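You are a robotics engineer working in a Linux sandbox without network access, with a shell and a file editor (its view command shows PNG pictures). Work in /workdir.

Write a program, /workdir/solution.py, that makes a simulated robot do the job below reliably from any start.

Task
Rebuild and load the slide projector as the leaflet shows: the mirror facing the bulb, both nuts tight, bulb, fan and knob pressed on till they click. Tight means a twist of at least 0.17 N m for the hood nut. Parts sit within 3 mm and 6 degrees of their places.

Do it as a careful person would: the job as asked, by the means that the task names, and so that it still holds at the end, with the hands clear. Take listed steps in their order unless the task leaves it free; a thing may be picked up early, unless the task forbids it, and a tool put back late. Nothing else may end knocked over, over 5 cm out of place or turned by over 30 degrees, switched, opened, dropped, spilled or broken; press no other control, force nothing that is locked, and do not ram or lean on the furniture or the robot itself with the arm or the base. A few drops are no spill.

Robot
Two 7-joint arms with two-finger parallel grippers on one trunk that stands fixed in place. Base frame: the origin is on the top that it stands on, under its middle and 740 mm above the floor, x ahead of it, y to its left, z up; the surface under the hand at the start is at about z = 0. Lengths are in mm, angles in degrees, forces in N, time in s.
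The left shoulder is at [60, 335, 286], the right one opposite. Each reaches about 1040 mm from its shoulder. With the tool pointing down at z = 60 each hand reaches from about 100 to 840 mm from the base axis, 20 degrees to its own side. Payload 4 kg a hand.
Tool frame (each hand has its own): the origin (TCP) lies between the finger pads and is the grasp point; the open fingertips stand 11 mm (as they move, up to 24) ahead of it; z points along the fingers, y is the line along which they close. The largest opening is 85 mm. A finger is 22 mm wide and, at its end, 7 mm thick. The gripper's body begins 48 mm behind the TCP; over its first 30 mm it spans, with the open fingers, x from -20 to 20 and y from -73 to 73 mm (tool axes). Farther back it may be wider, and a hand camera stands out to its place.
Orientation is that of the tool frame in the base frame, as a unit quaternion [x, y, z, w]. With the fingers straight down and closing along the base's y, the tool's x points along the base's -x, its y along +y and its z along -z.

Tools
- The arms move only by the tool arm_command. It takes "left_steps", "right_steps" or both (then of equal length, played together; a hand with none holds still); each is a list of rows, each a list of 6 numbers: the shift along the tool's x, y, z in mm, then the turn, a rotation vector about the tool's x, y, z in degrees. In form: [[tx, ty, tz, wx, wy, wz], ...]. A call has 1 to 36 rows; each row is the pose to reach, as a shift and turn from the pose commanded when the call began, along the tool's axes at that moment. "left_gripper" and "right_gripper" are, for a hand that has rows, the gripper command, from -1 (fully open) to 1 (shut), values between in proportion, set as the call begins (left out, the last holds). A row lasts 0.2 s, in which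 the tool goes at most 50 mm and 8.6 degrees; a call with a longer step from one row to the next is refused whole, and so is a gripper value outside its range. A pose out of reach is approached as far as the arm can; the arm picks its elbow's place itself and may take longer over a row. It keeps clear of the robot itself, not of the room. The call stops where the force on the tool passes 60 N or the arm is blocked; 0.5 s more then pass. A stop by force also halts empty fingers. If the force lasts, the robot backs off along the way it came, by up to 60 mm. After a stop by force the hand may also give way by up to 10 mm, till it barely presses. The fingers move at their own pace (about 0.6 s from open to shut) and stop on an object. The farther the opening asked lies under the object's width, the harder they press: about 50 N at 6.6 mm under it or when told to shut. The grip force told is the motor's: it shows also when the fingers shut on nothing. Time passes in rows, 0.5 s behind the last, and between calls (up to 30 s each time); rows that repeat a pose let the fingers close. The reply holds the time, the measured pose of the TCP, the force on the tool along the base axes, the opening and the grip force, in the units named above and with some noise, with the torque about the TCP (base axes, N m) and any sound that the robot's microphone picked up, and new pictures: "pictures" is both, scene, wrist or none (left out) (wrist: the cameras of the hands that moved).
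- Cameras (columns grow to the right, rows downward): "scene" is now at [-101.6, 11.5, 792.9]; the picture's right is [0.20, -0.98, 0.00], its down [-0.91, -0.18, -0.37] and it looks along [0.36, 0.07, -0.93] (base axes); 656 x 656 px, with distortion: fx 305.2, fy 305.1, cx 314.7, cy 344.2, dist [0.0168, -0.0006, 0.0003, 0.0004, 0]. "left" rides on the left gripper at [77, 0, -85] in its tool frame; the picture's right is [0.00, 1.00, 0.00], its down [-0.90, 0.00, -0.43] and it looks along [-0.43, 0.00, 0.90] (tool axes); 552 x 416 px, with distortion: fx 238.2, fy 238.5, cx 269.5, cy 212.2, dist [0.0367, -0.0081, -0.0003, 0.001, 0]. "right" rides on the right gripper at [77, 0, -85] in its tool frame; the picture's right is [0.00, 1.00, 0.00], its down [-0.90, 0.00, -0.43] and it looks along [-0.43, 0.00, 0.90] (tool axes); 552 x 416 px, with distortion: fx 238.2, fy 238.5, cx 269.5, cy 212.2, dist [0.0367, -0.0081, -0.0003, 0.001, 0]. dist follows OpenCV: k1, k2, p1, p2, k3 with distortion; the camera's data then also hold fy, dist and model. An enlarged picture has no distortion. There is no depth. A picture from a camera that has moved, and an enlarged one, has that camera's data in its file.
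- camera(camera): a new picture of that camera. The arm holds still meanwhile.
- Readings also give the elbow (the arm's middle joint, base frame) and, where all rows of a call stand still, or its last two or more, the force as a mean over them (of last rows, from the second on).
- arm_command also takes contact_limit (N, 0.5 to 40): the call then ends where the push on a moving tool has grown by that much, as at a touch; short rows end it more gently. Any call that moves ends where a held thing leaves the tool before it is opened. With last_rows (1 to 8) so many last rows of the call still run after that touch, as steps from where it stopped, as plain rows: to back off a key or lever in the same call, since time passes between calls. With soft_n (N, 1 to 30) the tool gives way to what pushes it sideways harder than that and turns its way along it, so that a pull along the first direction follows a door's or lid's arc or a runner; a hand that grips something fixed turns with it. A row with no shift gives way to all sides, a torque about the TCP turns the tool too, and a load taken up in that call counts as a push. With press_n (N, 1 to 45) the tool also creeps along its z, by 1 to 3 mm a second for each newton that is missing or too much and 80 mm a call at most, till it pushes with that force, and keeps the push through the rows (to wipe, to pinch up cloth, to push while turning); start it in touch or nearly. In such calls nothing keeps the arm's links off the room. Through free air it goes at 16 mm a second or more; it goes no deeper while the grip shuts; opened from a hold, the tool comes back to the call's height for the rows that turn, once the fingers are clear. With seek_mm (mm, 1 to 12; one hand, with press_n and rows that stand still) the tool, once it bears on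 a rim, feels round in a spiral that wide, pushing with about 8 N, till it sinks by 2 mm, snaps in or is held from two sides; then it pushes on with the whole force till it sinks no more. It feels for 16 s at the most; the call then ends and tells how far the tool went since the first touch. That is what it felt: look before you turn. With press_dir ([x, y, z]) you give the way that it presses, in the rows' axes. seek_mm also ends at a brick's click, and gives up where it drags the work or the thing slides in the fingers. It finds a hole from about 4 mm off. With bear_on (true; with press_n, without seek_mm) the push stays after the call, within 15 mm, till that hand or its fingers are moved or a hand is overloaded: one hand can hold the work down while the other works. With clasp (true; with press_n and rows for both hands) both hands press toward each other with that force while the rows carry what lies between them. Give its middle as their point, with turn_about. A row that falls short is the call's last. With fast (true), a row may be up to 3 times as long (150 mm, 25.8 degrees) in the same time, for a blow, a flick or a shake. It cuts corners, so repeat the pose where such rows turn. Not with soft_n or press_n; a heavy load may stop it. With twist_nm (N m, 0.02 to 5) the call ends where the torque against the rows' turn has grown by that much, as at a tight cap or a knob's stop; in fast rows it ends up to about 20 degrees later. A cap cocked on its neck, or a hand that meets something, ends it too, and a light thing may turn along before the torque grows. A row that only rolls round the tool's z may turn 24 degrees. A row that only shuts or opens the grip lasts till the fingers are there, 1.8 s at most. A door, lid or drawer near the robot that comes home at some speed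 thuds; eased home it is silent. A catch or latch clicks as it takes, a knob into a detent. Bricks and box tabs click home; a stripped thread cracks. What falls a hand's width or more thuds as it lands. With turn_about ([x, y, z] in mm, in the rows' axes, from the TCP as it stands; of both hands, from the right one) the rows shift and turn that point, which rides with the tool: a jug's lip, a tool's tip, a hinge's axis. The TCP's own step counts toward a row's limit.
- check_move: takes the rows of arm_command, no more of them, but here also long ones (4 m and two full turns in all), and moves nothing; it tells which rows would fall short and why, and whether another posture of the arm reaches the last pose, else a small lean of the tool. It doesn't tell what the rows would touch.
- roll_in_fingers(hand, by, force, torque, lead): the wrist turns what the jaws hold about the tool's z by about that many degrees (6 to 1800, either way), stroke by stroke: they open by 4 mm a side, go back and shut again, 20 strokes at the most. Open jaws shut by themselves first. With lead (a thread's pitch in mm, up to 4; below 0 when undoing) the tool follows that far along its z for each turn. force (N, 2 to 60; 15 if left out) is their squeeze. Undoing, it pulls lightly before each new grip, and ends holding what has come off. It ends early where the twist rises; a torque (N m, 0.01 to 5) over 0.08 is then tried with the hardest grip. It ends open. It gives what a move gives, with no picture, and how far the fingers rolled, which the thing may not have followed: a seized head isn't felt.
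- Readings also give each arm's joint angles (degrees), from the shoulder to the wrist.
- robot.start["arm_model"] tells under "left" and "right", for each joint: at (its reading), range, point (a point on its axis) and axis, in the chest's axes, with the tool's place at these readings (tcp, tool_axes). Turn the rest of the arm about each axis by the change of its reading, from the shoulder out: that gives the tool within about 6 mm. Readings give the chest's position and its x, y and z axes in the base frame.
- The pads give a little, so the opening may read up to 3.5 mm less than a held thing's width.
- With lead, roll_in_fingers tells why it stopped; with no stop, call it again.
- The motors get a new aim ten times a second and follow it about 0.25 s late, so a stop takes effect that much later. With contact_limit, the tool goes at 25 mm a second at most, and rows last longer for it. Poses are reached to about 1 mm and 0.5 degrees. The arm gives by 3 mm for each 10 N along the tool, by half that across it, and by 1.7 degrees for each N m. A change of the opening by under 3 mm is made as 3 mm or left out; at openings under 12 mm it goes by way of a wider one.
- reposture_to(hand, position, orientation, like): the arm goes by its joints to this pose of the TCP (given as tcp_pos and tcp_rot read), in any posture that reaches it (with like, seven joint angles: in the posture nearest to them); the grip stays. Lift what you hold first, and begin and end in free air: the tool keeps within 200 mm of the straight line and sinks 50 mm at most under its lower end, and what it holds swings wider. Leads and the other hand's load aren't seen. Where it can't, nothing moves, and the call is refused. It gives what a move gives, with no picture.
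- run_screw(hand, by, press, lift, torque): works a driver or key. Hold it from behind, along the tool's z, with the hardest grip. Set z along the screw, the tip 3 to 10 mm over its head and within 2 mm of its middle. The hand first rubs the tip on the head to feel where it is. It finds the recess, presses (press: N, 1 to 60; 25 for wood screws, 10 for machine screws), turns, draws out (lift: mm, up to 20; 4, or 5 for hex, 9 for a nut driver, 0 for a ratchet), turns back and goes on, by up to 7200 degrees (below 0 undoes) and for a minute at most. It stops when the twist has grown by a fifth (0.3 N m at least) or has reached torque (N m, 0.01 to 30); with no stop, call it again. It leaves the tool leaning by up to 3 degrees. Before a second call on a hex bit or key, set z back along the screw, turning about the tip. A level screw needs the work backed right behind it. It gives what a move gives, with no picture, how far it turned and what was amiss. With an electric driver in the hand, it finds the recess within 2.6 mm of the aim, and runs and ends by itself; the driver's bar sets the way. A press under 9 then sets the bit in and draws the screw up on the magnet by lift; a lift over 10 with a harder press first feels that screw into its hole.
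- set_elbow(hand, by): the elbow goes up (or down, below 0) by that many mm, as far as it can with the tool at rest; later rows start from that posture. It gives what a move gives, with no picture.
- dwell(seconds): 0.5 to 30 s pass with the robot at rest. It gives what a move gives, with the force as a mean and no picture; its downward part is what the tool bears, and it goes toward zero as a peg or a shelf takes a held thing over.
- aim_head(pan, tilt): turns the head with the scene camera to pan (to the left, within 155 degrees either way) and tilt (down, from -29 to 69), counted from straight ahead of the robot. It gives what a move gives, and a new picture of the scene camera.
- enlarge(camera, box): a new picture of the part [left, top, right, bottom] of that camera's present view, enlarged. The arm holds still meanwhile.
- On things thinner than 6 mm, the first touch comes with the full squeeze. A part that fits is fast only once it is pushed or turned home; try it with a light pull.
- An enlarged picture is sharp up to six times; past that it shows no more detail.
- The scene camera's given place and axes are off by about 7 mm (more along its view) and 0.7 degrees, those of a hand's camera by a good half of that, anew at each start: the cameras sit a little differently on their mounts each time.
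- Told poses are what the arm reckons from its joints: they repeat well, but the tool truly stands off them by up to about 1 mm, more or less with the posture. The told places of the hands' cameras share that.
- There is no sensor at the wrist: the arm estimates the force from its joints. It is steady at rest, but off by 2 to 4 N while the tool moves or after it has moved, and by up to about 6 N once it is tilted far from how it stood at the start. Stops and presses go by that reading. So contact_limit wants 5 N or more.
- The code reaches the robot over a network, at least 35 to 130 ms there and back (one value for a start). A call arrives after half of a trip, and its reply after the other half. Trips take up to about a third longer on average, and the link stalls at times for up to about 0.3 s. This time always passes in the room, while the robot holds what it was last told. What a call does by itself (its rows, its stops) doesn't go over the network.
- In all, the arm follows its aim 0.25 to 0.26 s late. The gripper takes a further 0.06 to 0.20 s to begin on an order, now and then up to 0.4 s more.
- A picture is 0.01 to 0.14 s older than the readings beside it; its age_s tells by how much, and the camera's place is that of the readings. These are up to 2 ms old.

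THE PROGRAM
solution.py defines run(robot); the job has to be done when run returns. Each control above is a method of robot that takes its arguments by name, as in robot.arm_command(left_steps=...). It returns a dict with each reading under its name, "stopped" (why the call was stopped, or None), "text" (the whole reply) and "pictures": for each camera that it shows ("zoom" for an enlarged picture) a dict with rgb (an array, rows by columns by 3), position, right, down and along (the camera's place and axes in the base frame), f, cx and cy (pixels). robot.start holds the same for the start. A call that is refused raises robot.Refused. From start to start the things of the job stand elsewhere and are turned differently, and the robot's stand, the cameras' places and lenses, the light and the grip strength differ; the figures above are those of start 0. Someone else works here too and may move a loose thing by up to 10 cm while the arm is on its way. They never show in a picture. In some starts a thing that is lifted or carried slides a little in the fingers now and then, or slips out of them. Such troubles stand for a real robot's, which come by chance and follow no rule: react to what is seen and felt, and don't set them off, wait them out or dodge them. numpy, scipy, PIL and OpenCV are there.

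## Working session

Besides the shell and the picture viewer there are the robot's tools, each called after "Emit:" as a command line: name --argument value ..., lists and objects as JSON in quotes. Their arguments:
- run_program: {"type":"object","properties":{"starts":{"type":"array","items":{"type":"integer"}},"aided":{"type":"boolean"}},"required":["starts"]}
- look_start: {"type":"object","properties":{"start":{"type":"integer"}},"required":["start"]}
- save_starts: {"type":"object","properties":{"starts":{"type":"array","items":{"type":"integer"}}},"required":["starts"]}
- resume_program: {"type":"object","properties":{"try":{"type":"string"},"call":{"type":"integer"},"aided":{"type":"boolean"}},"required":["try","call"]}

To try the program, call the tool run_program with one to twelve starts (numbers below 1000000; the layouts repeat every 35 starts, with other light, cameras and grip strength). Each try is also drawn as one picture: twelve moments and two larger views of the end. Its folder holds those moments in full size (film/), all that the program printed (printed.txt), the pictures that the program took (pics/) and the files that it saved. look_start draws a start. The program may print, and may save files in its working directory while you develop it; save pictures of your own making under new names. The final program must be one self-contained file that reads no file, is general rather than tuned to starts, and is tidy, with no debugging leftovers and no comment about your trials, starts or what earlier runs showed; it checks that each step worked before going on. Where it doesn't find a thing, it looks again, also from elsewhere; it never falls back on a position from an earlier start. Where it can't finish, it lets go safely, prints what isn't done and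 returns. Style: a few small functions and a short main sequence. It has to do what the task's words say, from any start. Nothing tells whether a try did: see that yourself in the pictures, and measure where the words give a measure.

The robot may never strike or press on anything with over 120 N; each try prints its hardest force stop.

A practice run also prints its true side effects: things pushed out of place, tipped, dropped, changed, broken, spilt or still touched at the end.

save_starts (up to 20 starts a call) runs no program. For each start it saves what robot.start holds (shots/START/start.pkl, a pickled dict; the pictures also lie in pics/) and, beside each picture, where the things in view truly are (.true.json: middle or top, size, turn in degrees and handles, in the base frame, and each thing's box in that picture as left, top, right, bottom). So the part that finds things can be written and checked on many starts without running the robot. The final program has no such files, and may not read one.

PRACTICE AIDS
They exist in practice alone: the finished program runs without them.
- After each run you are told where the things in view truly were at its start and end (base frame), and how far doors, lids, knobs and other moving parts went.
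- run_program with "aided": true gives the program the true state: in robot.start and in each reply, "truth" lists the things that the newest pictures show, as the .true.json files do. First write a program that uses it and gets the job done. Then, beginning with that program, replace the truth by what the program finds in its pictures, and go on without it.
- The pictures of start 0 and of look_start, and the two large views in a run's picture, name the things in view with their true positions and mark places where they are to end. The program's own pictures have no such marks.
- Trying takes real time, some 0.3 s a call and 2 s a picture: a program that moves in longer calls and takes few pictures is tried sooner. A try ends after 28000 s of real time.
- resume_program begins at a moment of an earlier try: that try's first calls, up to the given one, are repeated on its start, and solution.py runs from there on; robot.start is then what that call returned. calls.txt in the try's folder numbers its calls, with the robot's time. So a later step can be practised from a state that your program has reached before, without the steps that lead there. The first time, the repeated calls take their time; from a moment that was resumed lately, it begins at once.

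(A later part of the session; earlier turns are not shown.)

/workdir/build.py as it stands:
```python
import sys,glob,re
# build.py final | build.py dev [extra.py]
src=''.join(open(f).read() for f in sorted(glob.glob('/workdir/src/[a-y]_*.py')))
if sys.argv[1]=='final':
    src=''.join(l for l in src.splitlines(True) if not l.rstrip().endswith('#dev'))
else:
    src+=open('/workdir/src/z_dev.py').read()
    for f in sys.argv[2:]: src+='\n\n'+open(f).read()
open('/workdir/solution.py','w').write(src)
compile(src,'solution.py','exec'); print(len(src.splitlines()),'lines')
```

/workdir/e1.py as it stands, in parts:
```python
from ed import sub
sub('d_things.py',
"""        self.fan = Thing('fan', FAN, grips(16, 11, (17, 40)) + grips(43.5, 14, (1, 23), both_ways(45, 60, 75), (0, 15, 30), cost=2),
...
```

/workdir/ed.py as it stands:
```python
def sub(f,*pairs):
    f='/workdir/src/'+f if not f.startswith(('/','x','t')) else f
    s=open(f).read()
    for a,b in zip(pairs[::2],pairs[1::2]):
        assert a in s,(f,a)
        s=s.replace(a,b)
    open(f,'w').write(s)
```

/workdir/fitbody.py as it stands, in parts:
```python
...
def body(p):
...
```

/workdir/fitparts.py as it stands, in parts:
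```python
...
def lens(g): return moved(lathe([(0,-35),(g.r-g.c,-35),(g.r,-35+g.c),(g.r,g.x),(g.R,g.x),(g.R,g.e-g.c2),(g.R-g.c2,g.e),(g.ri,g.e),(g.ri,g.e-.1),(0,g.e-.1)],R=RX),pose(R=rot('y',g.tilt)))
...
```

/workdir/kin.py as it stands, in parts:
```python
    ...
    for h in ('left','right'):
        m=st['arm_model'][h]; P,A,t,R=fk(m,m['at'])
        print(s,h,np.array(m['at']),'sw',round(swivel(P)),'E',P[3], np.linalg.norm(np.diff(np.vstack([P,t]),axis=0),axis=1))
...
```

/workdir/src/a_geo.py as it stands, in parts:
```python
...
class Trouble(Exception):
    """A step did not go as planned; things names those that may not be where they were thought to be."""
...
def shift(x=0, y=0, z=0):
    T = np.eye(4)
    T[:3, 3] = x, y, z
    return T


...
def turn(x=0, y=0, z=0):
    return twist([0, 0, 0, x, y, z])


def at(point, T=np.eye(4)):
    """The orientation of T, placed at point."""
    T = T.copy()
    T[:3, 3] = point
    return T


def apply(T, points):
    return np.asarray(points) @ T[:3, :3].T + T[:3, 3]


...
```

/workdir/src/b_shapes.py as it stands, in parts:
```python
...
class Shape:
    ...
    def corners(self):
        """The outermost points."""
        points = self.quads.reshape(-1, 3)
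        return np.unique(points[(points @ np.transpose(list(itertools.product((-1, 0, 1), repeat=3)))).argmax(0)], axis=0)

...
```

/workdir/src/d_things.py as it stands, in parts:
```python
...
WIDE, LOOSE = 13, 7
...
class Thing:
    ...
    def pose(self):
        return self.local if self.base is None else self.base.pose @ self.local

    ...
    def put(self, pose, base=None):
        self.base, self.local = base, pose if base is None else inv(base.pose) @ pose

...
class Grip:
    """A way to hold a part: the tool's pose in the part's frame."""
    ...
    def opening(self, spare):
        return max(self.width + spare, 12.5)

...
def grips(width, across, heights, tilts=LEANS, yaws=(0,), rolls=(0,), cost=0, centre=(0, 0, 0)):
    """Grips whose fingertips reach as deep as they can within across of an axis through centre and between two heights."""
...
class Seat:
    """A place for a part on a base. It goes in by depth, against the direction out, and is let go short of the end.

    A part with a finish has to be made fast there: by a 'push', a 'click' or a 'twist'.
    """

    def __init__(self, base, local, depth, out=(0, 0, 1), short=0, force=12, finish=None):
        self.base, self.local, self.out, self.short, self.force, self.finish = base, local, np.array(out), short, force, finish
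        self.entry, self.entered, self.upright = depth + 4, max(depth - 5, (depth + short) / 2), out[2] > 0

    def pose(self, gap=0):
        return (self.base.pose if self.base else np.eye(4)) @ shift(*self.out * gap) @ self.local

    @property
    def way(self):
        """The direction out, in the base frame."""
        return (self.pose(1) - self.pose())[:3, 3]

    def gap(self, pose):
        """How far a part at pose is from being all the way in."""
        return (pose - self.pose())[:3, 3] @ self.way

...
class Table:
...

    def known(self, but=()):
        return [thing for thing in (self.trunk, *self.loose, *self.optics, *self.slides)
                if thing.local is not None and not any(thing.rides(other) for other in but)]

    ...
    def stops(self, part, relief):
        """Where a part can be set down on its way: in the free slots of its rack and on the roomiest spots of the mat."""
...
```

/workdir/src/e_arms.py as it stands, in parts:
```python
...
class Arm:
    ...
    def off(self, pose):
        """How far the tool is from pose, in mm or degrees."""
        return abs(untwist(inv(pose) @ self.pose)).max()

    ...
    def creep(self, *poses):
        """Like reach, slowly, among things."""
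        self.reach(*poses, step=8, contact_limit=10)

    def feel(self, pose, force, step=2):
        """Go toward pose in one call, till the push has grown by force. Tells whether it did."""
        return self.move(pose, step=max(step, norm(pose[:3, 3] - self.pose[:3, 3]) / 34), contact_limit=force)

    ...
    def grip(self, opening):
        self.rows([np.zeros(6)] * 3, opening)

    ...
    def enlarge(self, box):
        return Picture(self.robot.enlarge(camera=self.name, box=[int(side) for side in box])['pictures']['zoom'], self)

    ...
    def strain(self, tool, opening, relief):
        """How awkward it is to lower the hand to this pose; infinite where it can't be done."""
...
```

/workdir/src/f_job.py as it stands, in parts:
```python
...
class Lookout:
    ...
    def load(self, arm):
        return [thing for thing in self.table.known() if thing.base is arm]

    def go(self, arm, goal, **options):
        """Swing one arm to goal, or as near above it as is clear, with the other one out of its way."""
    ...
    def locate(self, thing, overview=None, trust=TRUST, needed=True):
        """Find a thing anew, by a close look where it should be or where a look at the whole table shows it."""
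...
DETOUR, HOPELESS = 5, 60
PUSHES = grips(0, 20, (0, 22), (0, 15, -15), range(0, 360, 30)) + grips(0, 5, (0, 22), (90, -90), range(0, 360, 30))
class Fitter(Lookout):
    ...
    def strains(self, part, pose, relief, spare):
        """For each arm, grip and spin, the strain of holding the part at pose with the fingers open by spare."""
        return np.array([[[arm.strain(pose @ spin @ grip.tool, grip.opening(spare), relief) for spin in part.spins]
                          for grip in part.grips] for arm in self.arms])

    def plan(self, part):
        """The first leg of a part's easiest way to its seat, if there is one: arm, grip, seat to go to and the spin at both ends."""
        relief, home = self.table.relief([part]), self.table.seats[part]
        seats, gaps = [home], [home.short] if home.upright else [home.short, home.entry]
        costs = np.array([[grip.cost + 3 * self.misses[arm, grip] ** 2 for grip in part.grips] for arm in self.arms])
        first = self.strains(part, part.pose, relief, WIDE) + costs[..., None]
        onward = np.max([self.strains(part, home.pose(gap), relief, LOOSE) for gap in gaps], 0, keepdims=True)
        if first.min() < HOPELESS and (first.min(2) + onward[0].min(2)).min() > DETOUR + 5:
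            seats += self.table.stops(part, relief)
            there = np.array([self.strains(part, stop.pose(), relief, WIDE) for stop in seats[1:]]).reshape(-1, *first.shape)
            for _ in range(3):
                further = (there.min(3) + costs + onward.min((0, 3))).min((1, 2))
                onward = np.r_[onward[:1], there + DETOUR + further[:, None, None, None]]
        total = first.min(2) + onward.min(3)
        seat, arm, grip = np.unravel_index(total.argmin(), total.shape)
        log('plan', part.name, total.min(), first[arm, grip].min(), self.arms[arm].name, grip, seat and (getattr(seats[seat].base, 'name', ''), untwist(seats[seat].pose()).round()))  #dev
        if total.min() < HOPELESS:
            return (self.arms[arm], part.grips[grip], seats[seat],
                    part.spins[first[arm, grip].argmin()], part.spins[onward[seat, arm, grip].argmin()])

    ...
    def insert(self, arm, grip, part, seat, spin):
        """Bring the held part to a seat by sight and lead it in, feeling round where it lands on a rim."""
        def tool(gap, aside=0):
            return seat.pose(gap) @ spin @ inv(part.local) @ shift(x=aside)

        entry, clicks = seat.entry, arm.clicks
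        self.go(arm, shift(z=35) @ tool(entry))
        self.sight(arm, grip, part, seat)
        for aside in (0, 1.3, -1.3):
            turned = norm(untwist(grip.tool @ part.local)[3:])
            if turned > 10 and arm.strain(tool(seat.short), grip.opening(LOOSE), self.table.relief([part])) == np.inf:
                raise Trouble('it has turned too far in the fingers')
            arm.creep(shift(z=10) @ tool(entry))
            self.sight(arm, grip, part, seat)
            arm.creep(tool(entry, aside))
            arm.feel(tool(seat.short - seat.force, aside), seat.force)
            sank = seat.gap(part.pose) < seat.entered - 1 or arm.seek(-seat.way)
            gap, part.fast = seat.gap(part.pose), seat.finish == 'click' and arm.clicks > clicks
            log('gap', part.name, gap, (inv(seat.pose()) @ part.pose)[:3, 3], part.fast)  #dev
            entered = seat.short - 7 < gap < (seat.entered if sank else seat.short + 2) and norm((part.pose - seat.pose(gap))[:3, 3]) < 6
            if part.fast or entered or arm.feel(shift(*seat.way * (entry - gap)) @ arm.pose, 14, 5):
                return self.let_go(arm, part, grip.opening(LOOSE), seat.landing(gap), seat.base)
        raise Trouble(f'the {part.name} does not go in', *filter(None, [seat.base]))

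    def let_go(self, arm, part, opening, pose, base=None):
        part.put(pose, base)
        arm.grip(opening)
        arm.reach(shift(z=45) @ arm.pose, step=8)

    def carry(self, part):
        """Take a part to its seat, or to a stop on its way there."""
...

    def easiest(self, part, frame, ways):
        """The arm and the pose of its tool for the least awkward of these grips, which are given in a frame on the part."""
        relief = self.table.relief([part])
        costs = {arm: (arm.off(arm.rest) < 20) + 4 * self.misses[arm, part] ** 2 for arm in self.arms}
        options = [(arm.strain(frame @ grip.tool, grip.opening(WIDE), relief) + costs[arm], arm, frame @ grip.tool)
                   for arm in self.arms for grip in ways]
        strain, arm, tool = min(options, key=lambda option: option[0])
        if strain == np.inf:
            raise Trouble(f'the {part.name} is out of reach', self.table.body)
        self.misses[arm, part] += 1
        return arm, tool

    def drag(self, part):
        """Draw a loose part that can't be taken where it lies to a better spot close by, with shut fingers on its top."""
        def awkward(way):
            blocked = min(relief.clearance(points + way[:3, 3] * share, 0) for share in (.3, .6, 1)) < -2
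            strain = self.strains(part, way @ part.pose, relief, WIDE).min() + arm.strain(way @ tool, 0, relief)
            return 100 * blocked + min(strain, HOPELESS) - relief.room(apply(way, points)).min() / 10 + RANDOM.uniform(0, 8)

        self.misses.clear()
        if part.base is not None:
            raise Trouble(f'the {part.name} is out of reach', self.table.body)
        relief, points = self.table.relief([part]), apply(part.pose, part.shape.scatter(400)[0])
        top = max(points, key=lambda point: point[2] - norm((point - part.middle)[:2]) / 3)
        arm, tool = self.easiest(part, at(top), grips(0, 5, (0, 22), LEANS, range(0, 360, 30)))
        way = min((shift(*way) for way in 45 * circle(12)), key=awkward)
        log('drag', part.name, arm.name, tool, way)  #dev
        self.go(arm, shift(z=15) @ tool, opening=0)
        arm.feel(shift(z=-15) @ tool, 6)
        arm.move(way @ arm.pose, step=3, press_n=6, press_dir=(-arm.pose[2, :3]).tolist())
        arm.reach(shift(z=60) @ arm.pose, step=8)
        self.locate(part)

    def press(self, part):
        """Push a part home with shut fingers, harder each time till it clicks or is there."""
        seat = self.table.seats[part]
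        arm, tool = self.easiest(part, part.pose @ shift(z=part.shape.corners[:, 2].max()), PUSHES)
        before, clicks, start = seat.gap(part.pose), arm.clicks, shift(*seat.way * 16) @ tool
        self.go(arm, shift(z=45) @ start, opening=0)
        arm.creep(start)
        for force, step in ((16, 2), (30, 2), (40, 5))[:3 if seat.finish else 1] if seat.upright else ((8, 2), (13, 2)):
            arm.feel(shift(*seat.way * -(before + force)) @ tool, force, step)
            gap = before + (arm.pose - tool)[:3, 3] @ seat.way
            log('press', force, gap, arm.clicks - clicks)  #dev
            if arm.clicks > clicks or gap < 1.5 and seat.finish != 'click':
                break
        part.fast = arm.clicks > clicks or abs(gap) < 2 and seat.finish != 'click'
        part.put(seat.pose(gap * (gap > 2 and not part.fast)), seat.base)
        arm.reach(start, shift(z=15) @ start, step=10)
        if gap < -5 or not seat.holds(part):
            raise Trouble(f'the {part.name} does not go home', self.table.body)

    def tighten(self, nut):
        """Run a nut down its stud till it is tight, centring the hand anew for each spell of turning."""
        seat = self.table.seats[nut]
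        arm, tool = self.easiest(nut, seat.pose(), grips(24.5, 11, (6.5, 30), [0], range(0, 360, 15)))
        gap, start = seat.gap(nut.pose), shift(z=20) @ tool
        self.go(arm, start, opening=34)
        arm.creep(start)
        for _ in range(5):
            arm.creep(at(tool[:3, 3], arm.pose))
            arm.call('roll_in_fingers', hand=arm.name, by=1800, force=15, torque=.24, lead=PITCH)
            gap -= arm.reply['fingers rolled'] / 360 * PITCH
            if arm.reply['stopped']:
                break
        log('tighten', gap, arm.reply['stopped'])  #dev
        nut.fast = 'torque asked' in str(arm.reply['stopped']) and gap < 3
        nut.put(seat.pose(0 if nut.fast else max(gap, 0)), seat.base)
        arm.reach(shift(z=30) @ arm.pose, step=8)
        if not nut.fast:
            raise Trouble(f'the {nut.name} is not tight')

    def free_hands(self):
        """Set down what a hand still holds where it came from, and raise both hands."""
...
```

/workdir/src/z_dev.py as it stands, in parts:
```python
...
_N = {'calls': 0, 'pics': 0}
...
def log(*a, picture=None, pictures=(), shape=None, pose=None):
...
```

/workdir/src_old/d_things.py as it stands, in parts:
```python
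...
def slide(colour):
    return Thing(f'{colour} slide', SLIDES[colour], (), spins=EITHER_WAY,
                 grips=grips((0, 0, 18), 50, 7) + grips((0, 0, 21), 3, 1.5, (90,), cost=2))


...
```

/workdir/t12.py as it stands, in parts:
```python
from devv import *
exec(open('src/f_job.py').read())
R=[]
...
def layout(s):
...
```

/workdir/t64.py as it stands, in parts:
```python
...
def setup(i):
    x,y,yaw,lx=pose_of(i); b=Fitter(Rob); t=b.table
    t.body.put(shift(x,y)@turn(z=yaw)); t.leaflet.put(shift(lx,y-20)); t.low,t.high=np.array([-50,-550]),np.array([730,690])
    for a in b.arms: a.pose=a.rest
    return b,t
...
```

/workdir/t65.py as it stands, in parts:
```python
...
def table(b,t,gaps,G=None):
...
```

```bash
cd /workdir; python3 - <<'EOF'
import pickle
s=pickle.load(open('/workdir/shots/28/start.pkl','rb'))
print(s['arm_model']['right']['range'])
from ed import sub
sub('d_things.py', '''    A part with a finish has to be made fast there: by a 'push', a 'click' or a 'twist'.
    """

    def __init__(self, base, local, depth, out=(0, 0, 1), short=0, force=12, finish=None):
        self.base, self.local, self.out, self.short, self.force, self.finish = base, local, np.array(out), short, force, finish
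        self.entry, self.entered, self.upright = depth + 4, max(depth - 5, (depth + short) / 2), out[2] > 0
''', '''    If it bears on something there, the hand aims beyond. With a finish it has to be made fast: by a 'push', a 'click' or a 'twist'.
    """

    def __init__(self, base, local, depth, out=(0, 0, 1), short=0, force=12, finish=None, bears=True):
        self.base, self.local, self.out, self.short, self.force, self.finish = base, local, np.array(out), short, force, finish
        self.entry, self.entered, self.upright = depth + 4, max(depth - 5, (depth + short) / 2), out[2] > 0
        self.aim = short - force * bears
''', '''    def known(self, but=()):
''', '''    def homes(self, part):
        """A part's seat. The lens may also be let go half way in, for where the hand has no room to follow it."""
        seat = self.seats[part]
        return [seat] + [Seat(seat.base, seat.local, 44, seat.out, short=16, force=8, bears=False)] * (part is self.lens)

    def known(self, but=()):
''')
sub('f_job.py', '''        relief, home = self.table.relief([part]), self.table.seats[part]
        seats, gaps = [home], [home.short] if home.upright else [home.short, home.entry]
''', '''        relief, seats = self.table.relief([part]), self.table.homes(part)
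''', '''        onward = np.max([self.strains(part, home.pose(gap), relief, LOOSE) for gap in gaps], 0, keepdims=True)
        if first.min() < HOPELESS and (first.min(2) + onward[0].min(2)).min() > DETOUR + 5:
            seats += self.table.stops(part, relief)
            there = np.array([self.strains(part, stop.pose(), relief, WIDE) for stop in seats[1:]]).reshape(-1, *first.shape)
            for _ in range(3):
                further = (there.min(3) + costs + onward.min((0, 3))).min((1, 2))
                onward = np.r_[onward[:1], there + DETOUR + further[:, None, None, None]]
''', '''        onward = last = np.array([np.max([self.strains(part, seat.pose(gap), relief, LOOSE) for gap in seat.passage], 0) + 3 * rank
                                  for rank, seat in enumerate(seats)])
        if last.min() > HOPELESS:
            raise Trouble(f'the place of the {part.name} is out of reach', seats[0].base)
        if first.min() < HOPELESS and (first.min(2) + last.min((0, 3))).min() > DETOUR + 5:
            seats += self.table.stops(part, relief)
            there = np.array([self.strains(part, stop.pose(), relief, WIDE) for stop in seats[len(last):]]).reshape(-1, *first.shape)
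            for _ in range(3):
                further = (there.min(3) + costs + onward.min((0, 3))).min((1, 2))
                onward = np.r_[last, there + DETOUR + further[:, None, None, None]]
''', "arm.feel(tool(seat.short - seat.force, aside), seat.force)", "arm.feel(tool(seat.aim, aside), seat.force)",
'''    def easiest(self, part, frame, ways):
        """The arm and the pose of its tool for the least awkward of these grips, which are given in a frame on the part."""
        relief = self.table.relief([part])
        costs = {arm: (arm.off(arm.rest) < 20) + 4 * self.misses[arm, part] ** 2 for arm in self.arms}
        options = [(arm.strain(frame @ grip.tool, grip.opening(WIDE), relief) + costs[arm], arm, frame @ grip.tool)
                   for arm in self.arms for grip in ways]
''', '''    def easiest(self, part, frames, ways):
        """The arm and the first pose of its tool for the least awkward of these grips, given in a frame that moves with the part."""
        relief = self.table.relief([part])
        costs = {arm: (arm.off(arm.rest) < 20) + 4 * self.misses[arm, part] ** 2 for arm in self.arms}
        options = [(max(arm.strain(frame @ grip.tool, grip.opening(WIDE), relief) for frame in frames) + costs[arm],
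                    arm, frames[0] @ grip.tool) for arm in self.arms for grip in ways]
''', "self.easiest(part, at(top), ", "self.easiest(part, [at(top)], ", "self.easiest(nut, seat.pose(), ", "self.easiest(nut, [seat.pose()], ",
'''        seat = self.table.seats[part]
        arm, tool = self.easiest(part, part.pose @ shift(z=part.shape.corners[:, 2].max()), PUSHES)
        before, clicks, start = seat.gap(part.pose), arm.clicks, shift(*seat.way * 16) @ tool
''', '''        seat, top = self.table.seats[part], part.pose @ shift(z=part.shape.corners[:, 2].max())
        before, run_up = seat.gap(part.pose), 16 if seat.upright else 10
        arm, tool = self.easiest(part, [shift(*seat.way * out) @ top for out in (0, run_up, -before)[:1 if seat.upright else 3]], PUSHES)
        clicks, start = arm.clicks, shift(*seat.way * run_up) @ tool
''')
sub('d_things.py', '''        self.aim = short - force * bears
''', '''        self.aim, self.passage = short - force * bears, [short] if self.upright else [short, self.entry]
''')
EOF
cat > t66.py <<'EOF'
from t64 import *
for i in (28,31,54,83,92,125,128,131,162,164,185,196,210,250,253,256,270,'L28','L5','L16','L4','L24'):
    b,t=setup(i) if isinstance(i,int) else layout(int(i[1:]))
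    part=t.lens; seat=t.seats[part]
    for p,s in t.seats.items():
        if p is part: break
        p.put(s.pose(),s.base)
    o=[]
    for before in (2.5,16):
        part.put(seat.pose(before),seat.base); relief=t.relief([part]); top=part.pose@shift(z=35)
        for outs in ((0,),(0,10,-before),(0,16,-before)):
            o.append(min((round(float(max(arm.strain(shift(*seat.way*out)@top@g.tool,g.opening(WIDE),relief) for out in outs)),1),arm.name[0],gi) for arm in b.arms for gi,g in enumerate(PUSHES)))
    print(i,o)
EOF
OMP_NUM_THREADS=1 python3 t66.py
```

```text
[[-175.0, 175.0], [-126.0, 126.0], [-175.0, 175.0], [2.0, 145.0], [-175.0, 175.0], [-117.0, 117.0], [-175.0, 175.0]]
28 [(inf, 'l', 0), (inf, 'l', 0), (inf, 'l', 0), (inf, 'l', 0), (inf, 'l', 0), (inf, 'l', 0)]
31 [(11.3, 'r', 43), (inf, 'l', 0), (inf, 'l', 0), (inf, 'l', 0), (inf, 'l', 0), (inf, 'l', 0)]
54 [(2.2, 'l', 48), (3.8, 'l', 48), (26.4, 'r', 43), (25.3, 'r', 43), (inf, 'l', 0), (inf, 'l', 0)]
83 [(10.8, 'l', 49), (12.1, 'l', 43), (12.2, 'l', 49), (12.2, 'l', 43), (12.4, 'l', 43), (12.5, 'l', 43)]
92 [(1.3, 'r', 48), (2.4, 'r', 48), (6.2, 'r', 48), (3.6, 'r', 48), (inf, 'l', 0), (inf, 'l', 0)]
125 [(2.1, 'l', 48), (4.1, 'l', 48), (inf, 'l', 0), (6.9, 'l', 48), (inf, 'l', 0), (inf, 'l', 0)]
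128 [(9.8, 'l', 49), (10.2, 'l', 49), (11.0, 'l', 43), (10.9, 'l', 43), (11.2, 'l', 43), (12.4, 'l', 43)]
131 [(2.0, 'l', 48), (4.1, 'l', 48), (10.9, 'l', 48), (4.3, 'l', 48), (inf, 'l', 0), (inf, 'l', 0)]
162 [(1.1, 'r', 48), (2.1, 'r', 48), (3.4, 'r', 48), (2.3, 'r', 48), (inf, 'l', 0), (inf, 'l', 0)]
164 [(2.3, 'l', 48), (3.5, 'l', 48), (13.5, 'l', 59), (12.4, 'l', 59), (25.8, 'r', 43), (inf, 'l', 0)]
185 [(12.4, 'r', 43), (12.5, 'r', 49), (15.1, 'r', 43), (15.1, 'r', 43), (15.1, 'r', 43), (15.1, 'r', 43)]
196 [(13.2, 'r', 43), (inf, 'l', 0), (inf, 'l', 0), (inf, 'l', 0), (inf, 'l', 0), (inf, 'l', 0)]
210 [(3.7, 'r', 48), (29.1, 'l', 59), (inf, 'l', 0), (inf, 'l', 0), (inf, 'l', 0), (inf, 'l', 0)]
250 [(2.2, 'r', 48), (3.4, 'r', 48), (4.9, 'r', 48), (3.7, 'r', 48), (inf, 'l', 0), (inf, 'l', 0)]
253 [(1.4, 'l', 48), (3.4, 'l', 48), (inf, 'l', 0), (6.1, 'l', 48), (inf, 'l', 0), (inf, 'l', 0)]
256 [(5.4, 'l', 48), (7.0, 'l', 48), (9.7, 'l', 48), (8.3, 'l', 48), (17.4, 'l', 48), (inf, 'l', 0)]
270 [(2.1, 'l', 48), (3.2, 'l', 48), (7.0, 'l', 48), (4.4, 'l', 48), (inf, 'l', 0), (inf, 'l', 0)]
L28 [(1.2, 'l', 48), (inf, 'l', 0), (inf, 'l', 0), (inf, 'l', 0), (inf, 'l', 0), (inf, 'l', 0)]
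L5 [(1.7, 'l', 48), (2.4, 'l', 48), (3.3, 'l', 48), (3.1, 'l', 48), (7.2, 'l', 48), (inf, 'l', 0)]
L16 [(0.2, 'l', 42), (0.7, 'l', 42), (1.7, 'l', 42), (0.7, 'l', 42), (3.3, 'l', 48), (3.4, 'l', 48)]
L4 [(0.4, 'l', 48), (0.4, 'l', 48), (0.4, 'l', 48), (0.4, 'l', 48), (0.4, 'l', 48), (0.4, 'l', 48)]
L24 [(2.1, 'l', 48), (2.4, 'l', 48), (2.5, 'l', 48), (2.4, 'l', 48), (2.6, 'l', 48), (2.7, 'l', 48)]
```

```bash
cd /workdir; python3 - <<'EOF'
from ed import sub
sub('f_job.py', '''    def tighten(self, nut):
''', '''    def slide(self, lens):
        """Take the lens by its ring where it sticks out of its tube, and slide it on till it bears."""
        seat, grip = self.table.seats[lens], lens.grips[0]
        before, ways = seat.gap(lens.pose), [Grip(spin @ way.tool, way.width, 0) for way in lens.grips for spin in lens.spins]
        arm, tool = self.easiest(lens, [lens.pose, shift(*seat.way * (2 - before)) @ lens.pose], ways)
        self.go(arm, shift(z=35) @ tool, opening=grip.opening(WIDE))
        arm.creep(tool)
        arm.grip(0)
        arm.feel(shift(*seat.way * -(before + seat.force)) @ tool, seat.force)
        gap = before + (arm.pose - tool)[:3, 3] @ seat.way
        log('slide', before, gap, arm.name, tool[:3, 2] @ seat.way, tool[2, 1])  #dev
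        self.let_go(arm, lens, grip.opening(LOOSE), seat.pose(max(gap, 0)), seat.base)

    def tighten(self, nut):
''')
EOF
cat > t67.py <<'EOF'
from t64 import *
for i in (28,31,54,83,92,125,128,131,162,164,185,196,210,250,253,256,270,'L28','L5','L16','L4','L24'):
    b,t=setup(i) if isinstance(i,int) else layout(int(i[1:]))
    part=t.lens; seat=t.seats[part]
    for p,s in t.seats.items():
        if p is part: break
        p.put(s.pose(),s.base)
    o=[]
    for before in (16,22):
        part.put(seat.pose(before),seat.base); relief=t.relief([part])
        o.append(min((round(float(max(arm.strain(seat.pose(gap)@sp@g.tool,g.opening(WIDE),relief) for gap in (before,2))),1),arm.name[0],gi,si) for arm in b.arms for gi,g in enumerate(part.grips) for si,sp in enumerate(part.spins)))
    print(i,o)
EOF
OMP_NUM_THREADS=1 python3 t67.py
cat > x4.py <<'EOF'

def rebuild(fitter):
    t = fitter.table; lens = t.lens; seat = t.seats[lens]; both = t.homes(lens)
    def report(what):
        arm = max(fitter.arms, key=lambda arm: arm.off(arm.rest))
        arm.enlarge([0, 0, 552, 416])
        by = {x['name']: x for x in _N['truth']}
        if 'projection lens' in by:
            B = by.get('projector body'); F = shift(*B['centre'][:2]) @ turn(z=B['yaw']) if B else t.body.pose
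            log('LENS', what, 'true', apply(inv(F), by['projection lens']['centre']), apply(inv(t.body.pose), by['projection lens']['centre']), 'mine', seat.gap(lens.pose))
    for k in range(3):
        try:
            t.homes = lambda part: both[1:] if k != 1 else both
            fitter.carry(lens)
            while lens.base is not seat.base: fitter.carry(lens)
            report('carried')
            if seat.gap(lens.pose) > 5:
                fitter.slide(lens); report('slid')
        except Trouble as e:
            log('trouble', e); fitter.free_hands(); fitter.locate(lens)
EOF
cat x1.py x4.py > x5.py; python3 build.py dev x5.py
```

```text
28 [(14.4, 'r', 13, 1), (16.4, 'r', 14, 1)]
31 [(8.5, 'l', 13, 1), (8.5, 'l', 13, 1)]
54 [(1.8, 'l', 13, 0), (2.0, 'l', 13, 0)]
83 [(11.4, 'l', 4, 14), (11.4, 'l', 4, 14)]
92 [(2.2, 'r', 4, 12), (2.2, 'r', 4, 12)]
125 [(2.1, 'l', 13, 0), (2.1, 'l', 13, 0)]
128 [(9.4, 'r', 4, 13), (10.6, 'l', 13, 2)]
131 [(2.0, 'l', 13, 0), (2.0, 'l', 13, 0)]
162 [(1.9, 'r', 13, 0), (1.9, 'r', 13, 0)]
164 [(2.3, 'l', 13, 0), (2.3, 'l', 13, 0)]
185 [(15.0, 'r', 13, 2), (17.5, 'r', 14, 2)]
196 [(inf, 'l', 0, 0), (inf, 'l', 0, 0)]
210 [(3.1, 'r', 13, 0), (3.5, 'r', 13, 0)]
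250 [(2.2, 'r', 13, 0), (2.2, 'r', 13, 0)]
253 [(1.8, 'l', 13, 0), (1.8, 'l', 13, 0)]
256 [(5.3, 'l', 13, 0), (5.3, 'l', 13, 0)]
270 [(2.1, 'l', 13, 0), (2.1, 'l', 13, 0)]
L28 [(1.8, 'l', 13, 0), (1.8, 'l', 13, 0)]
L5 [(1.9, 'l', 13, 0), (1.9, 'l', 13, 0)]
L16 [(1.7, 'l', 4, 12), (1.7, 'l', 4, 12)]
L4 [(1.8, 'l', 13, 0), (1.8, 'l', 13, 0)]
L24 [(2.9, 'l', 13, 0), (2.9, 'l', 13, 0)]
1747 lines
```

```bash
cd /workdir; tail -22 solution.py | head -8
```

```text
        log(traceback.format_exc()); checkpoint(_N['bench'], 'crash'); raise
    log('==== end', 'call', _N['calls'], 'cpu', time.process_time())

def rebuild(fitter):
    t = fitter.table; lens = t.lens; seat = t.seats[lens]; both = t.homes(lens)
    def report(what):
        arm = max(fitter.arms, key=lambda arm: arm.off(arm.rest))
        arm.enlarge([0, 0, 552, 416])
```

Emit:
run_program --starts '[63,40,51,59,38,64]' --aided true

```text
start 63: the program ran to its end; ended at 1953 s after 737 calls; force stops 0; side effects: none; picture: runs/044_start63/film.png
truly, at the start (base frame, mm): projector body middle [245.0, 81.0, 58.0], turned 166.0 degrees; red-framed mirror middle [307.0, 408.0, 29.0], turned -91.0 degrees; condenser lens middle [308.0, 480.0, 29.0], turned -91.0 degrees; green heat filter middle [307.0, 444.0, 29.0], turned -91.0 degrees; condenser lens middle [306.0, 372.0, 29.0], turned -91.0 degrees; lamp hood middle [511.0, 422.0, 40.0], turned 79.0 degrees; projection lens middle [593.0, -249.0, 23.0], turned 82.0 degrees; slide magazine middle [60.0, -178.0, 13.0], turned 60.0 degrees; white photo slide middle [283.0, -280.0, 31.0], turned -110.0 degrees; blue photo slide middle [316.0, -190.0, 31.0], turned -110.0 degrees; yellow photo slide middle [261.0, -340.0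, 31.0], turned -110.0 degrees; green photo slide middle [305.0, -220.0, 31.0], turned -110.0 degrees; red photo slide middle [272.0, -310.0, 31.0], turned -110.0 degrees; orange photo slide middle [294.0, -250.0, 31.0], turned -110.0 degrees; projector bulb middle [238.0, 259.0, 9.0], turned 75.0 degrees; orange fan middle [145.0, 267.0, 16.0], turned -109.0 degrees
truly, at the end (base frame, mm): projector body middle [245.0, 80.0, 58.0], turned 166.0 degrees; red-framed mirror middle [307.0, 408.0, 29.0], turned -91.0 degrees; condenser lens middle [308.0, 480.0, 29.0], turned -91.0 degrees; green heat filter middle [307.0, 444.0, 29.0], turned -91.0 degrees; condenser lens middle [306.0, 372.0, 29.0], turned -91.0 degrees; lamp hood middle [511.0, 422.0, 40.0], turned 79.0 degrees; projection lens middle [209.0, -106.0, 23.0], turned 2.0 degrees; slide magazine middle [60.0, -178.0, 13.0], turned 60.0 degrees; white photo slide middle [283.0, -280.0, 31.0], turned -110.0 degrees; blue photo slide middle [316.0, -190.0, 31.0], turned -110.0 degrees; yellow photo slide middle [261.0, -340.0, 31.0], turned -110.0 degrees; green photo slide middle [305.0, -220.0, 31.0], turned -110.0 degrees; red photo slide middle [272.0, -310.0, 31.0], turned -110.0 degrees; orange photo slide middle [294.0, -250.0, 31.0], turned -110.0 degrees; projector bulb middle [238.0, 259.0, 9.0], turned 75.0 degrees; orange fan middle [145.0, 267.0, 16.0], turned -109.0 degrees

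start 40: the program ran to its end; ended at 583 s after 201 calls; force stops 0; side effects: none; picture: runs/044_start40/film.png
truly, at the start (base frame, mm): projector body middle [248.0, 57.0, 58.0], turned 176.0 degrees; red-framed mirror middle [248.0, 377.0, 29.0], turned -112.0 degrees; condenser lens middle [275.0, 444.0, 29.0], turned -112.0 degrees; green heat filter middle [262.0, 410.0, 29.0], turned -112.0 degrees; condenser lens middle [235.0, 343.0, 29.0], turned -112.0 degrees; lamp hood middle [595.0, 387.0, 40.0], turned 36.0 degrees; projection lens middle [409.0, -401.0, 23.0], turned -73.0 degrees; slide magazine middle [272.0, -150.0, 13.0], turned -115.0 degrees; white photo slide middle [154.0, -222.0, 31.0], turned -83.0 degrees; blue photo slide middle [143.0, -127.0, 31.0], turned -83.0 degrees; yellow photo slide middle [162.0, -286.0, 31.0], turned -83.0 degrees; green photo slide middle [147.0, -159.0, 31.0], turned -83.0 degrees; red photo slide middle [158.0, -254.0, 31.0], turned -83.0 degrees; orange photo slide middle [150.0, -190.0, 31.0], turned -83.0 degrees; projector bulb middle [310.0, 209.0, 9.0], turned -72.0 degrees; orange fan middle [109.0, 244.0, 16.0], turned 54.0 degrees
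truly, at the end (base frame, mm): projector body middle [248.0, 57.0, 58.0], turned 176.0 degrees; red-framed mirror middle [248.0, 377.0, 29.0], turned -112.0 degrees; condenser lens middle [275.0, 444.0, 29.0], turned -112.0 degrees; green heat filter middle [262.0, 410.0, 29.0], turned -112.0 degrees; condenser lens middle [235.0, 343.0, 29.0], turned -112.0 degrees; lamp hood middle [595.0, 387.0, 40.0], turned 36.0 degrees; projection lens middle [146.0, 72.0, 63.0], turned 171.0 degrees; slide magazine middle [272.0, -150.0, 13.0], turned -115.0 degrees; white photo slide middle [154.0, -222.0, 31.0], turned -83.0 degrees; blue photo slide middle [143.0, -127.0, 31.0], turned -83.0 degrees; yellow photo slide middle [162.0, -286.0, 31.0], turned -83.0 degrees; green photo slide middle [147.0, -159.0, 31.0], turned -83.0 degrees; red photo slide middle [158.0, -254.0, 31.0], turned -83.0 degrees; orange photo slide middle [150.0, -190.0, 31.0], turned -83.0 degrees; projector bulb middle [310.0, 209.0, 9.0], turned -72.0 degrees; orange fan middle [109.0, 244.0, 16.0], turned 54.0 degrees

start 51: the program ran to its end; ended at 356 s after 149 calls; force stops 0; side effects: none; picture: runs/044_start51/film.png
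truly, at the start (base frame, mm): projector body middle [284.0, -52.0, 58.0], turned -1.0 degrees; red-framed mirror middle [186.0, 314.0, 29.0], turned -125.0 degrees; condenser lens middle [227.0, 373.0, 29.0], turned -125.0 degrees; green heat filter middle [206.0, 343.0, 29.0], turned -125.0 degrees; condenser lens middle [165.0, 284.0, 29.0], turned -125.0 degrees; lamp hood middle [131.0, 161.0, 40.0], turned -3.0 degrees; projection lens middle [317.0, -241.0, 23.0], turned 13.0 degrees; slide magazine middle [239.0, -481.0, 13.0], turned 99.0 degrees; white photo slide middle [168.0, -295.0, 31.0], turned -82.0 degrees; blue photo slide middle [155.0, -200.0, 31.0], turned -82.0 degrees; yellow photo slide middle [177.0, -358.0, 31.0], turned -82.0 degrees; green photo slide middle [160.0, -231.0, 31.0], turned -82.0 degrees; red photo slide middle [173.0, -326.0, 31.0], turned -82.0 degrees; orange photo slide middle [164.0, -263.0, 31.0], turned -82.0 degrees; projector bulb middle [388.0, 177.0, 9.0], turned 94.0 degrees; orange fan middle [343.0, 95.0, 16.0], turned -160.0 degrees
truly, at the end (base frame, mm): projector body middle [284.0, -52.0, 58.0], turned -1.0 degrees; red-framed mirror middle [186.0, 314.0, 29.0], turned -125.0 degrees; condenser lens middle [227.0, 373.0, 29.0], turned -125.0 degrees; green heat filter middle [206.0, 343.0, 29.0], turned -125.0 degrees; condenser lens middle [165.0, 284.0, 29.0], turned -125.0 degrees; lamp hood middle [131.0, 161.0, 40.0], turned -3.0 degrees; projection lens middle [386.0, -14.0, 64.0], turned -1.0 degrees; slide magazine middle [239.0, -481.0, 13.0], turned 99.0 degrees; white photo slide middle [168.0, -295.0, 31.0], turned -82.0 degrees; blue photo slide middle [155.0, -200.0, 31.0], turned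 -82.0 degrees; yellow photo slide middle [177.0, -358.0, 31.0], turned -82.0 degrees; green photo slide middle [160.0, -231.0, 31.0], turned -82.0 degrees; red photo slide middle [173.0, -326.0, 31.0], turned -82.0 degrees; orange photo slide middle [164.0, -263.0, 31.0], turned -82.0 degrees; projector bulb middle [388.0, 177.0, 9.0], turned 94.0 degrees; orange fan middle [343.0, 95.0, 16.0], turned -160.0 degrees

start 59: the program ran to its end; ended at 433 s after 171 calls; force stops 0; side effects: none; picture: runs/044_start59/film.png
truly, at the start (base frame, mm): projector body middle [293.0, -179.0, 58.0], turned 172.0 degrees; red-framed mirror middle [264.0, 41.0, 29.0], turned -90.0 degrees; condenser lens middle [263.0, 113.0, 29.0], turned -90.0 degrees; green heat filter middle [264.0, 77.0, 29.0], turned -90.0 degrees; condenser lens middle [264.0, 5.0, 29.0], turned -90.0 degrees; lamp hood middle [527.0, 69.0, 40.0], turned -127.0 degrees; projection lens middle [49.0, -470.0, 23.0], turned -79.0 degrees; slide magazine middle [428.0, -576.0, 13.0], turned -84.0 degrees; white photo slide middle [331.0, -462.0, 31.0], turned -91.0 degrees; blue photo slide middle [334.0, -366.0, 31.0], turned -91.0 degrees; yellow photo slide middle [330.0, -526.0, 31.0], turned -91.0 degrees; green photo slide middle [333.0, -398.0, 31.0], turned -91.0 degrees; red photo slide middle [331.0, -494.0, 31.0], turned -91.0 degrees; orange photo slide middle [332.0, -430.0, 31.0], turned -91.0 degrees; projector bulb middle [109.0, 27.0, 9.0], turned -13.0 degrees; orange fan middle [356.0, 86.0, 16.0], turned -118.0 degrees
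truly, at the end (base frame, mm): projector body middle [293.0, -179.0, 58.0], turned 172.0 degrees; red-framed mirror middle [264.0, 41.0, 29.0], turned -90.0 degrees; condenser lens middle [263.0, 113.0, 29.0], turned -90.0 degrees; green heat filter middle [264.0, 77.0, 29.0], turned -90.0 degrees; condenser lens middle [264.0, 5.0, 29.0], turned -90.0 degrees; lamp hood middle [527.0, 69.0, 40.0], turned -127.0 degrees; projection lens middle [187.0, -204.0, 64.0], turned 172.0 degrees; slide magazine middle [428.0, -576.0, 13.0], turned -84.0 degrees; white photo slide middle [331.0, -462.0, 31.0], turned -91.0 degrees; blue photo slide middle [334.0, -366.0, 31.0], turned -91.0 degrees; yellow photo slide middle [330.0, -526.0, 31.0], turned -91.0 degrees; green photo slide middle [333.0, -398.0, 31.0], turned -91.0 degrees; red photo slide middle [331.0, -494.0, 31.0], turned -91.0 degrees; orange photo slide middle [332.0, -430.0, 31.0], turned -91.0 degrees; projector bulb middle [109.0, 27.0, 9.0], turned -13.0 degrees; orange fan middle [356.0, 86.0, 16.0], turned -118.0 degrees

start 38: the program ran to its end; ended at 410 s after 162 calls; force stops 0; side effects: none; picture: runs/044_start38/film.png
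truly, at the start (base frame, mm): projector body middle [230.0, 99.0, 58.0], turned 84.0 degrees; red-framed mirror middle [255.0, 451.0, 29.0], turned -92.0 degrees; condenser lens middle [258.0, 523.0, 29.0], turned -92.0 degrees; green heat filter middle [257.0, 487.0, 29.0], turned -92.0 degrees; condenser lens middle [254.0, 415.0, 29.0], turned -92.0 degrees; lamp hood middle [538.0, 520.0, 40.0], turned 56.0 degrees; projection lens middle [444.0, -38.0, 23.0], turned 1.0 degrees; slide magazine middle [353.0, -156.0, 13.0], turned -105.0 degrees; white photo slide middle [187.0, -192.0, 31.0], turned -75.0 degrees; blue photo slide middle [163.0, -99.0, 31.0], turned -75.0 degrees; yellow photo slide middle [204.0, -254.0, 31.0], turned -75.0 degrees; green photo slide middle [171.0, -130.0, 31.0], turned -75.0 degrees; red photo slide middle [195.0, -223.0, 31.0], turned -75.0 degrees; orange photo slide middle [179.0, -161.0, 31.0], turned -75.0 degrees; projector bulb middle [456.0, 213.0, 9.0], turned -75.0 degrees; orange fan middle [285.0, 319.0, 16.0], turned -43.0 degrees
truly, at the end (base frame, mm): projector body middle [231.0, 98.0, 58.0], turned 83.0 degrees; red-framed mirror middle [255.0, 451.0, 29.0], turned -92.0 degrees; condenser lens middle [258.0, 523.0, 29.0], turned -92.0 degrees; green heat filter middle [257.0, 487.0, 29.0], turned -92.0 degrees; condenser lens middle [254.0, 415.0, 29.0], turned -92.0 degrees; lamp hood middle [538.0, 520.0, 40.0], turned 56.0 degrees; projection lens middle [203.0, 203.0, 64.0], turned 84.0 degrees; slide magazine middle [353.0, -156.0, 13.0], turned -105.0 degrees; white photo slide middle [187.0, -192.0, 31.0], turned -75.0 degrees; blue photo slide middle [163.0, -99.0, 31.0], turned -75.0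 degrees; yellow photo slide middle [204.0, -254.0, 31.0], turned -75.0 degrees; green photo slide middle [171.0, -130.0, 31.0], turned -75.0 degrees; red photo slide middle [195.0, -223.0, 31.0], turned -75.0 degrees; orange photo slide middle [179.0, -161.0, 31.0], turned -75.0 degrees; projector bulb middle [456.0, 213.0, 9.0], turned -75.0 degrees; orange fan middle [285.0, 319.0, 16.0], turned -43.0 degrees

start 64: the program ran to its end; ended at 368 s after 152 calls; force stops 0; side effects: none; picture: runs/044_start64/film.png
truly, at the start (base frame, mm): projector body middle [292.0, 61.0, 58.0], turned -170.0 degrees; red-framed mirror middle [263.0, 358.0, 29.0], turned -94.0 degrees; condenser lens middle [268.0, 430.0, 29.0], turned -94.0 degrees; green heat filter middle [265.0, 394.0, 29.0], turned -94.0 degrees; condenser lens middle [260.0, 322.0, 29.0], turned -94.0 degrees; lamp hood middle [525.0, 348.0, 40.0], turned 17.0 degrees; projection lens middle [400.0, -366.0, 23.0], turned -58.0 degrees; slide magazine middle [362.0, -204.0, 13.0], turned -70.0 degrees; white photo slide middle [255.0, -261.0, 31.0], turned -92.0 degrees; blue photo slide middle [258.0, -165.0, 31.0], turned -92.0 degrees; yellow photo slide middle [253.0, -325.0, 31.0], turned -92.0 degrees; green photo slide middle [257.0, -197.0, 31.0], turned -92.0 degrees; red photo slide middle [254.0, -293.0, 31.0], turned -92.0 degrees; orange photo slide middle [256.0, -229.0, 31.0], turned -92.0 degrees; projector bulb middle [167.0, 223.0, 9.0], turned -55.0 degrees; orange fan middle [441.0, 479.0, 16.0], turned -8.0 degrees
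truly, at the end (base frame, mm): projector body middle [292.0, 61.0, 58.0], turned -170.0 degrees; red-framed mirror middle [263.0, 358.0, 29.0], turned -94.0 degrees; condenser lens middle [268.0, 430.0, 29.0], turned -94.0 degrees; green heat filter middle [265.0, 394.0, 29.0], turned -94.0 degrees; condenser lens middle [260.0, 322.0, 29.0], turned -94.0 degrees; lamp hood middle [525.0, 348.0, 40.0], turned 17.0 degrees; projection lens middle [199.0, 4.0, 64.0], turned -170.0 degrees; slide magazine middle [362.0, -204.0, 13.0], turned -70.0 degrees; white photo slide middle [255.0, -261.0, 31.0], turned -92.0 degrees; blue photo slide middle [258.0, -165.0, 31.0], turned -92.0 degrees; yellow photo slide middle [253.0, -325.0, 31.0], turned -92.0 degrees; green photo slide middle [257.0, -197.0, 31.0], turned -92.0 degrees; red photo slide middle [254.0, -293.0, 31.0], turned -92.0 degrees; orange photo slide middle [256.0, -229.0, 31.0], turned -92.0 degrees; projector bulb middle [167.0, 223.0, 9.0], turned -55.0 degrees; orange fan middle [441.0, 479.0, 16.0], turned -8.0 degrees
```

```bash
cd /workdir; for s in 40 51 59 38 64; do echo "== $s"; grep -E "^(LENS|slide|gap|trouble|plan|drag)" runs/044_start$s/log.txt | cut -c1-170; done; echo == 63;  grep -E "^(LENS|slide|gap|trouble|plan|drag)" runs/044_start63/log.txt | cut -c1-150 | head -24
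```

```text
== 40
plan lens 5.53 2.90 right 14 0 
gap lens 16.51 [-0.1  -0.1  16.51] False 
LENS carried true [118.54  39.37  64.  ] [116.54  39.03  64.  ] mine 16.51 
slide 16.51 0.14 right -0.00 0.00 
LENS slid true [101.51  39.18  64.  ] [99.52 38.71 63.99] mine 0.14 
plan lens 15.97 4.37 left 13 ('', array([ 390.,  390.,   23., -122.,    0.,  132.])) 
gap lens 0.77 [-0.79  0.23 -0.2 ] False 
plan lens 6.42 0.76 left 14 ('body', array([ 143.,   24.,   65., -125.,    5.,  125.])) 
gap lens 16.12 [-0.45 -0.48 16.12] False 
LENS carried true [118.54  39.37  64.  ] [118.16  39.92  63.99] mine 16.12 
slide 16.12 3.30 left 0.00 0.00 
LENS slid true [105.5   39.46  64.  ] [105.12  39.78  63.99] mine 3.30 
plan lens 5.80 2.47 right 4 ('', array([450., -70.,  23.,   0.,  85.,   0.])) 
trouble the right arm did not get there: it fell short 
== 51
plan lens 3.09 1.82 left 5 0 
gap lens 15.75 [-0.57 -0.5  15.75] False 
LENS carried true [116.32  40.04  64.  ] [116.89  40.96  63.99] mine 16.00 
slide 16.00 0.51 left 0.00 -0.00 
LENS slid true [101.32  39.77  64.  ] [101.89  40.79  63.99] mine 0.51 
plan lens 5.93 4.22 right 4 0 
gap lens 0.93 [ 0.56 -0.42  0.93] False 
LENS carried true [101.32  39.77  64.  ] [101.83  40.52  63.99] mine 2.50 
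plan lens 5.91 1.72 right 4 0 
gap lens 16.19 [ 0.33  0.22 16.19] False 
LENS carried true [117.32  40.05  64.  ] [117.44  40.62  63.99] mine 16.19 
slide 16.19 0.74 right -0.00 -0.00 
LENS slid true [101.32  39.77  64.  ] [101.44  40.45  63.99] mine 0.74 
== 59
plan lens 10.06 1.17 right 2 ('', array([170.,   0.,  23., -66.,  66.,  71.])) 
gap lens -0.16 [ 0.16 -0.   -0.09] False 
plan lens 2.87 0.21 left 13 0 
gap lens 15.77 [ 0.26  0.27 15.77] False 
LENS carried true [117.61  39.76  64.  ] [117.33  40.05  64.  ] mine 16.00 
slide 16.00 0.50 left -0.00 0.00 
LENS slid true [101.49  39.51  64.  ] [101.21  39.67  64.  ] mine 0.50 
plan lens 8.27 5.35 left 13 0 
gap lens 0.11 [-0.02  0.43  0.11] False 
LENS carried true [101.49  39.51  64.  ] [101.44  39.34  64.  ] mine 2.50 
plan lens 5.50 2.93 left 13 0 
gap lens 15.46 [ 0.16 -0.63 15.46] False 
LENS carried true [117.61  39.76  64.  ] [117.45  39.12  64.  ] mine 16.00 
slide 16.00 -0.12 left -0.00 0.00 
LENS slid true [101.49  39.51  64.  ] [101.33  38.86  64.  ] mine 0.00 
== 38
plan lens 2.40 0.35 right 4 0 
gap lens 16.34 [-0.44  0.2  16.34] False 
LENS carried true [118.61  38.61  64.  ] [117.47  39.72  64.  ] mine 16.34 
slide 16.34 -1.65 right -0.00 -0.00 
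LENS slid true [101.8   40.71  64.  ] [100.46  38.93  64.  ] mine -0.00 
plan lens 8.70 5.57 right 4 0 
gap lens 0.97 [0.2  0.24 0.97] False 
LENS carried true [101.8   40.71  64.  ] [101.57  39.65  64.  ] mine 2.50 
plan lens 5.02 3.04 right 4 0 
gap lens 16.09 [-0.07 -0.73 16.09] False 
LENS carried true [116.93  40.55  64.  ] [116.53  39.33  64.  ] mine 16.09 
slide 16.09 0.60 left 0.00 0.26 
LENS slid true [100.81  40.59  64.  ] [100.41  39.57  64.  ] mine 0.60 
== 64
plan lens 2.56 2.22 right 13 0 
gap lens 16.31 [-0.23 -0.01 16.31] False 
LENS carried true [117.76  40.16  64.  ] [118.14  40.51  64.02] mine 16.31 
slide 16.31 0.56 right -0.00 -0.00 
LENS slid true [101.49  39.98  64.  ] [101.87  40.15  64.02] mine 0.56 
plan lens 6.12 4.31 right 13 0 
gap lens -0.04 [ 0.26 -0.22 -0.04] False 
LENS carried true [101.49  39.98  64.  ] [101.65  40.08  64.02] mine 2.50 
plan lens 2.15 1.81 right 13 0 
gap lens 16.33 [-0.17 -0.29 16.33] False 
LENS carried true [117.76  40.16  64.  ] [117.82  40.42  64.02] mine 16.33 
slide 16.33 -0.32 left -0.00 -0.00 
LENS slid true [101.49  39.98  64.  ] [101.54  40.06  64.02] mine -0.00 
== 63
plan lens 5.09 2.02 right 15 0 
gap lens 15.95 [ 0.32  0.41 15.95] False 
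LENS carried true [117.9  39.7  64. ] [116.78  39.72  63.97] mine 16.00 
slide 16.00 -0.67 left 0.00 -0.00 
LENS slid true [101.16  40.68  64.  ] [100.04  40.44  63.97] mine 0.00 
plan lens 16.31 5.48 right 4 0 
gap lens 0.86 [-0.27 -0.35  0.86] False 
LENS carried true [107.71  39.22  64.  ] [107.79  39.81  64.01] mine 2.50 
plan lens 5.46 1.82 left 13 ('', array([ 190., -100.,   23.,    0.,   85.,    0.])) 
gap lens 0.23 [-0.18 -0.29  0.56] False 
plan lens 3.84 0.42 right 3 ('', array([ 190., -100.,   23.,    0.,   85.,    0.])) 
gap lens 0.34 [-0.31 -0.12  0.28] False 
plan lens 3.88 0.46 right 3 ('', array([ 190., -100.,   23.,    0.,   85.,    0.])) 
gap lens -0.12 [ 0.12  0.5  -0.01] False 
plan lens 3.85 0.42 right 3 ('', array([ 190., -100.,   23.,    0.,   85.,    0.])) 
gap lens 0.06 [-0.09  0.54 -0.31] False 
plan lens 3.85 0.42 right 3 ('', array([ 190., -100.,   23.,    0.,   85.,    0.])) 
gap lens -0.05 [0.1  0.18 0.69] False 
plan lens 3.84 0.42 right 3 ('', array([ 190., -100.,   23.,    0.,   85.,    0.])) 
gap lens -0.08 [ 0.12 -0.19  0.38] False 
plan lens 3.84 0.42 right 3 ('', array([ 190., -100.,   23.,    0.,   85.,    0.])) 
gap lens 0.04 [-0.    0.16  0.47] False 
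plan lens 3.85 0.43 right 3 ('', array([ 190., -100.,   23.,    0.,   85.,    0.])) 
gap lens 0.15 [-0.15  0.41 -0.04] False 
```

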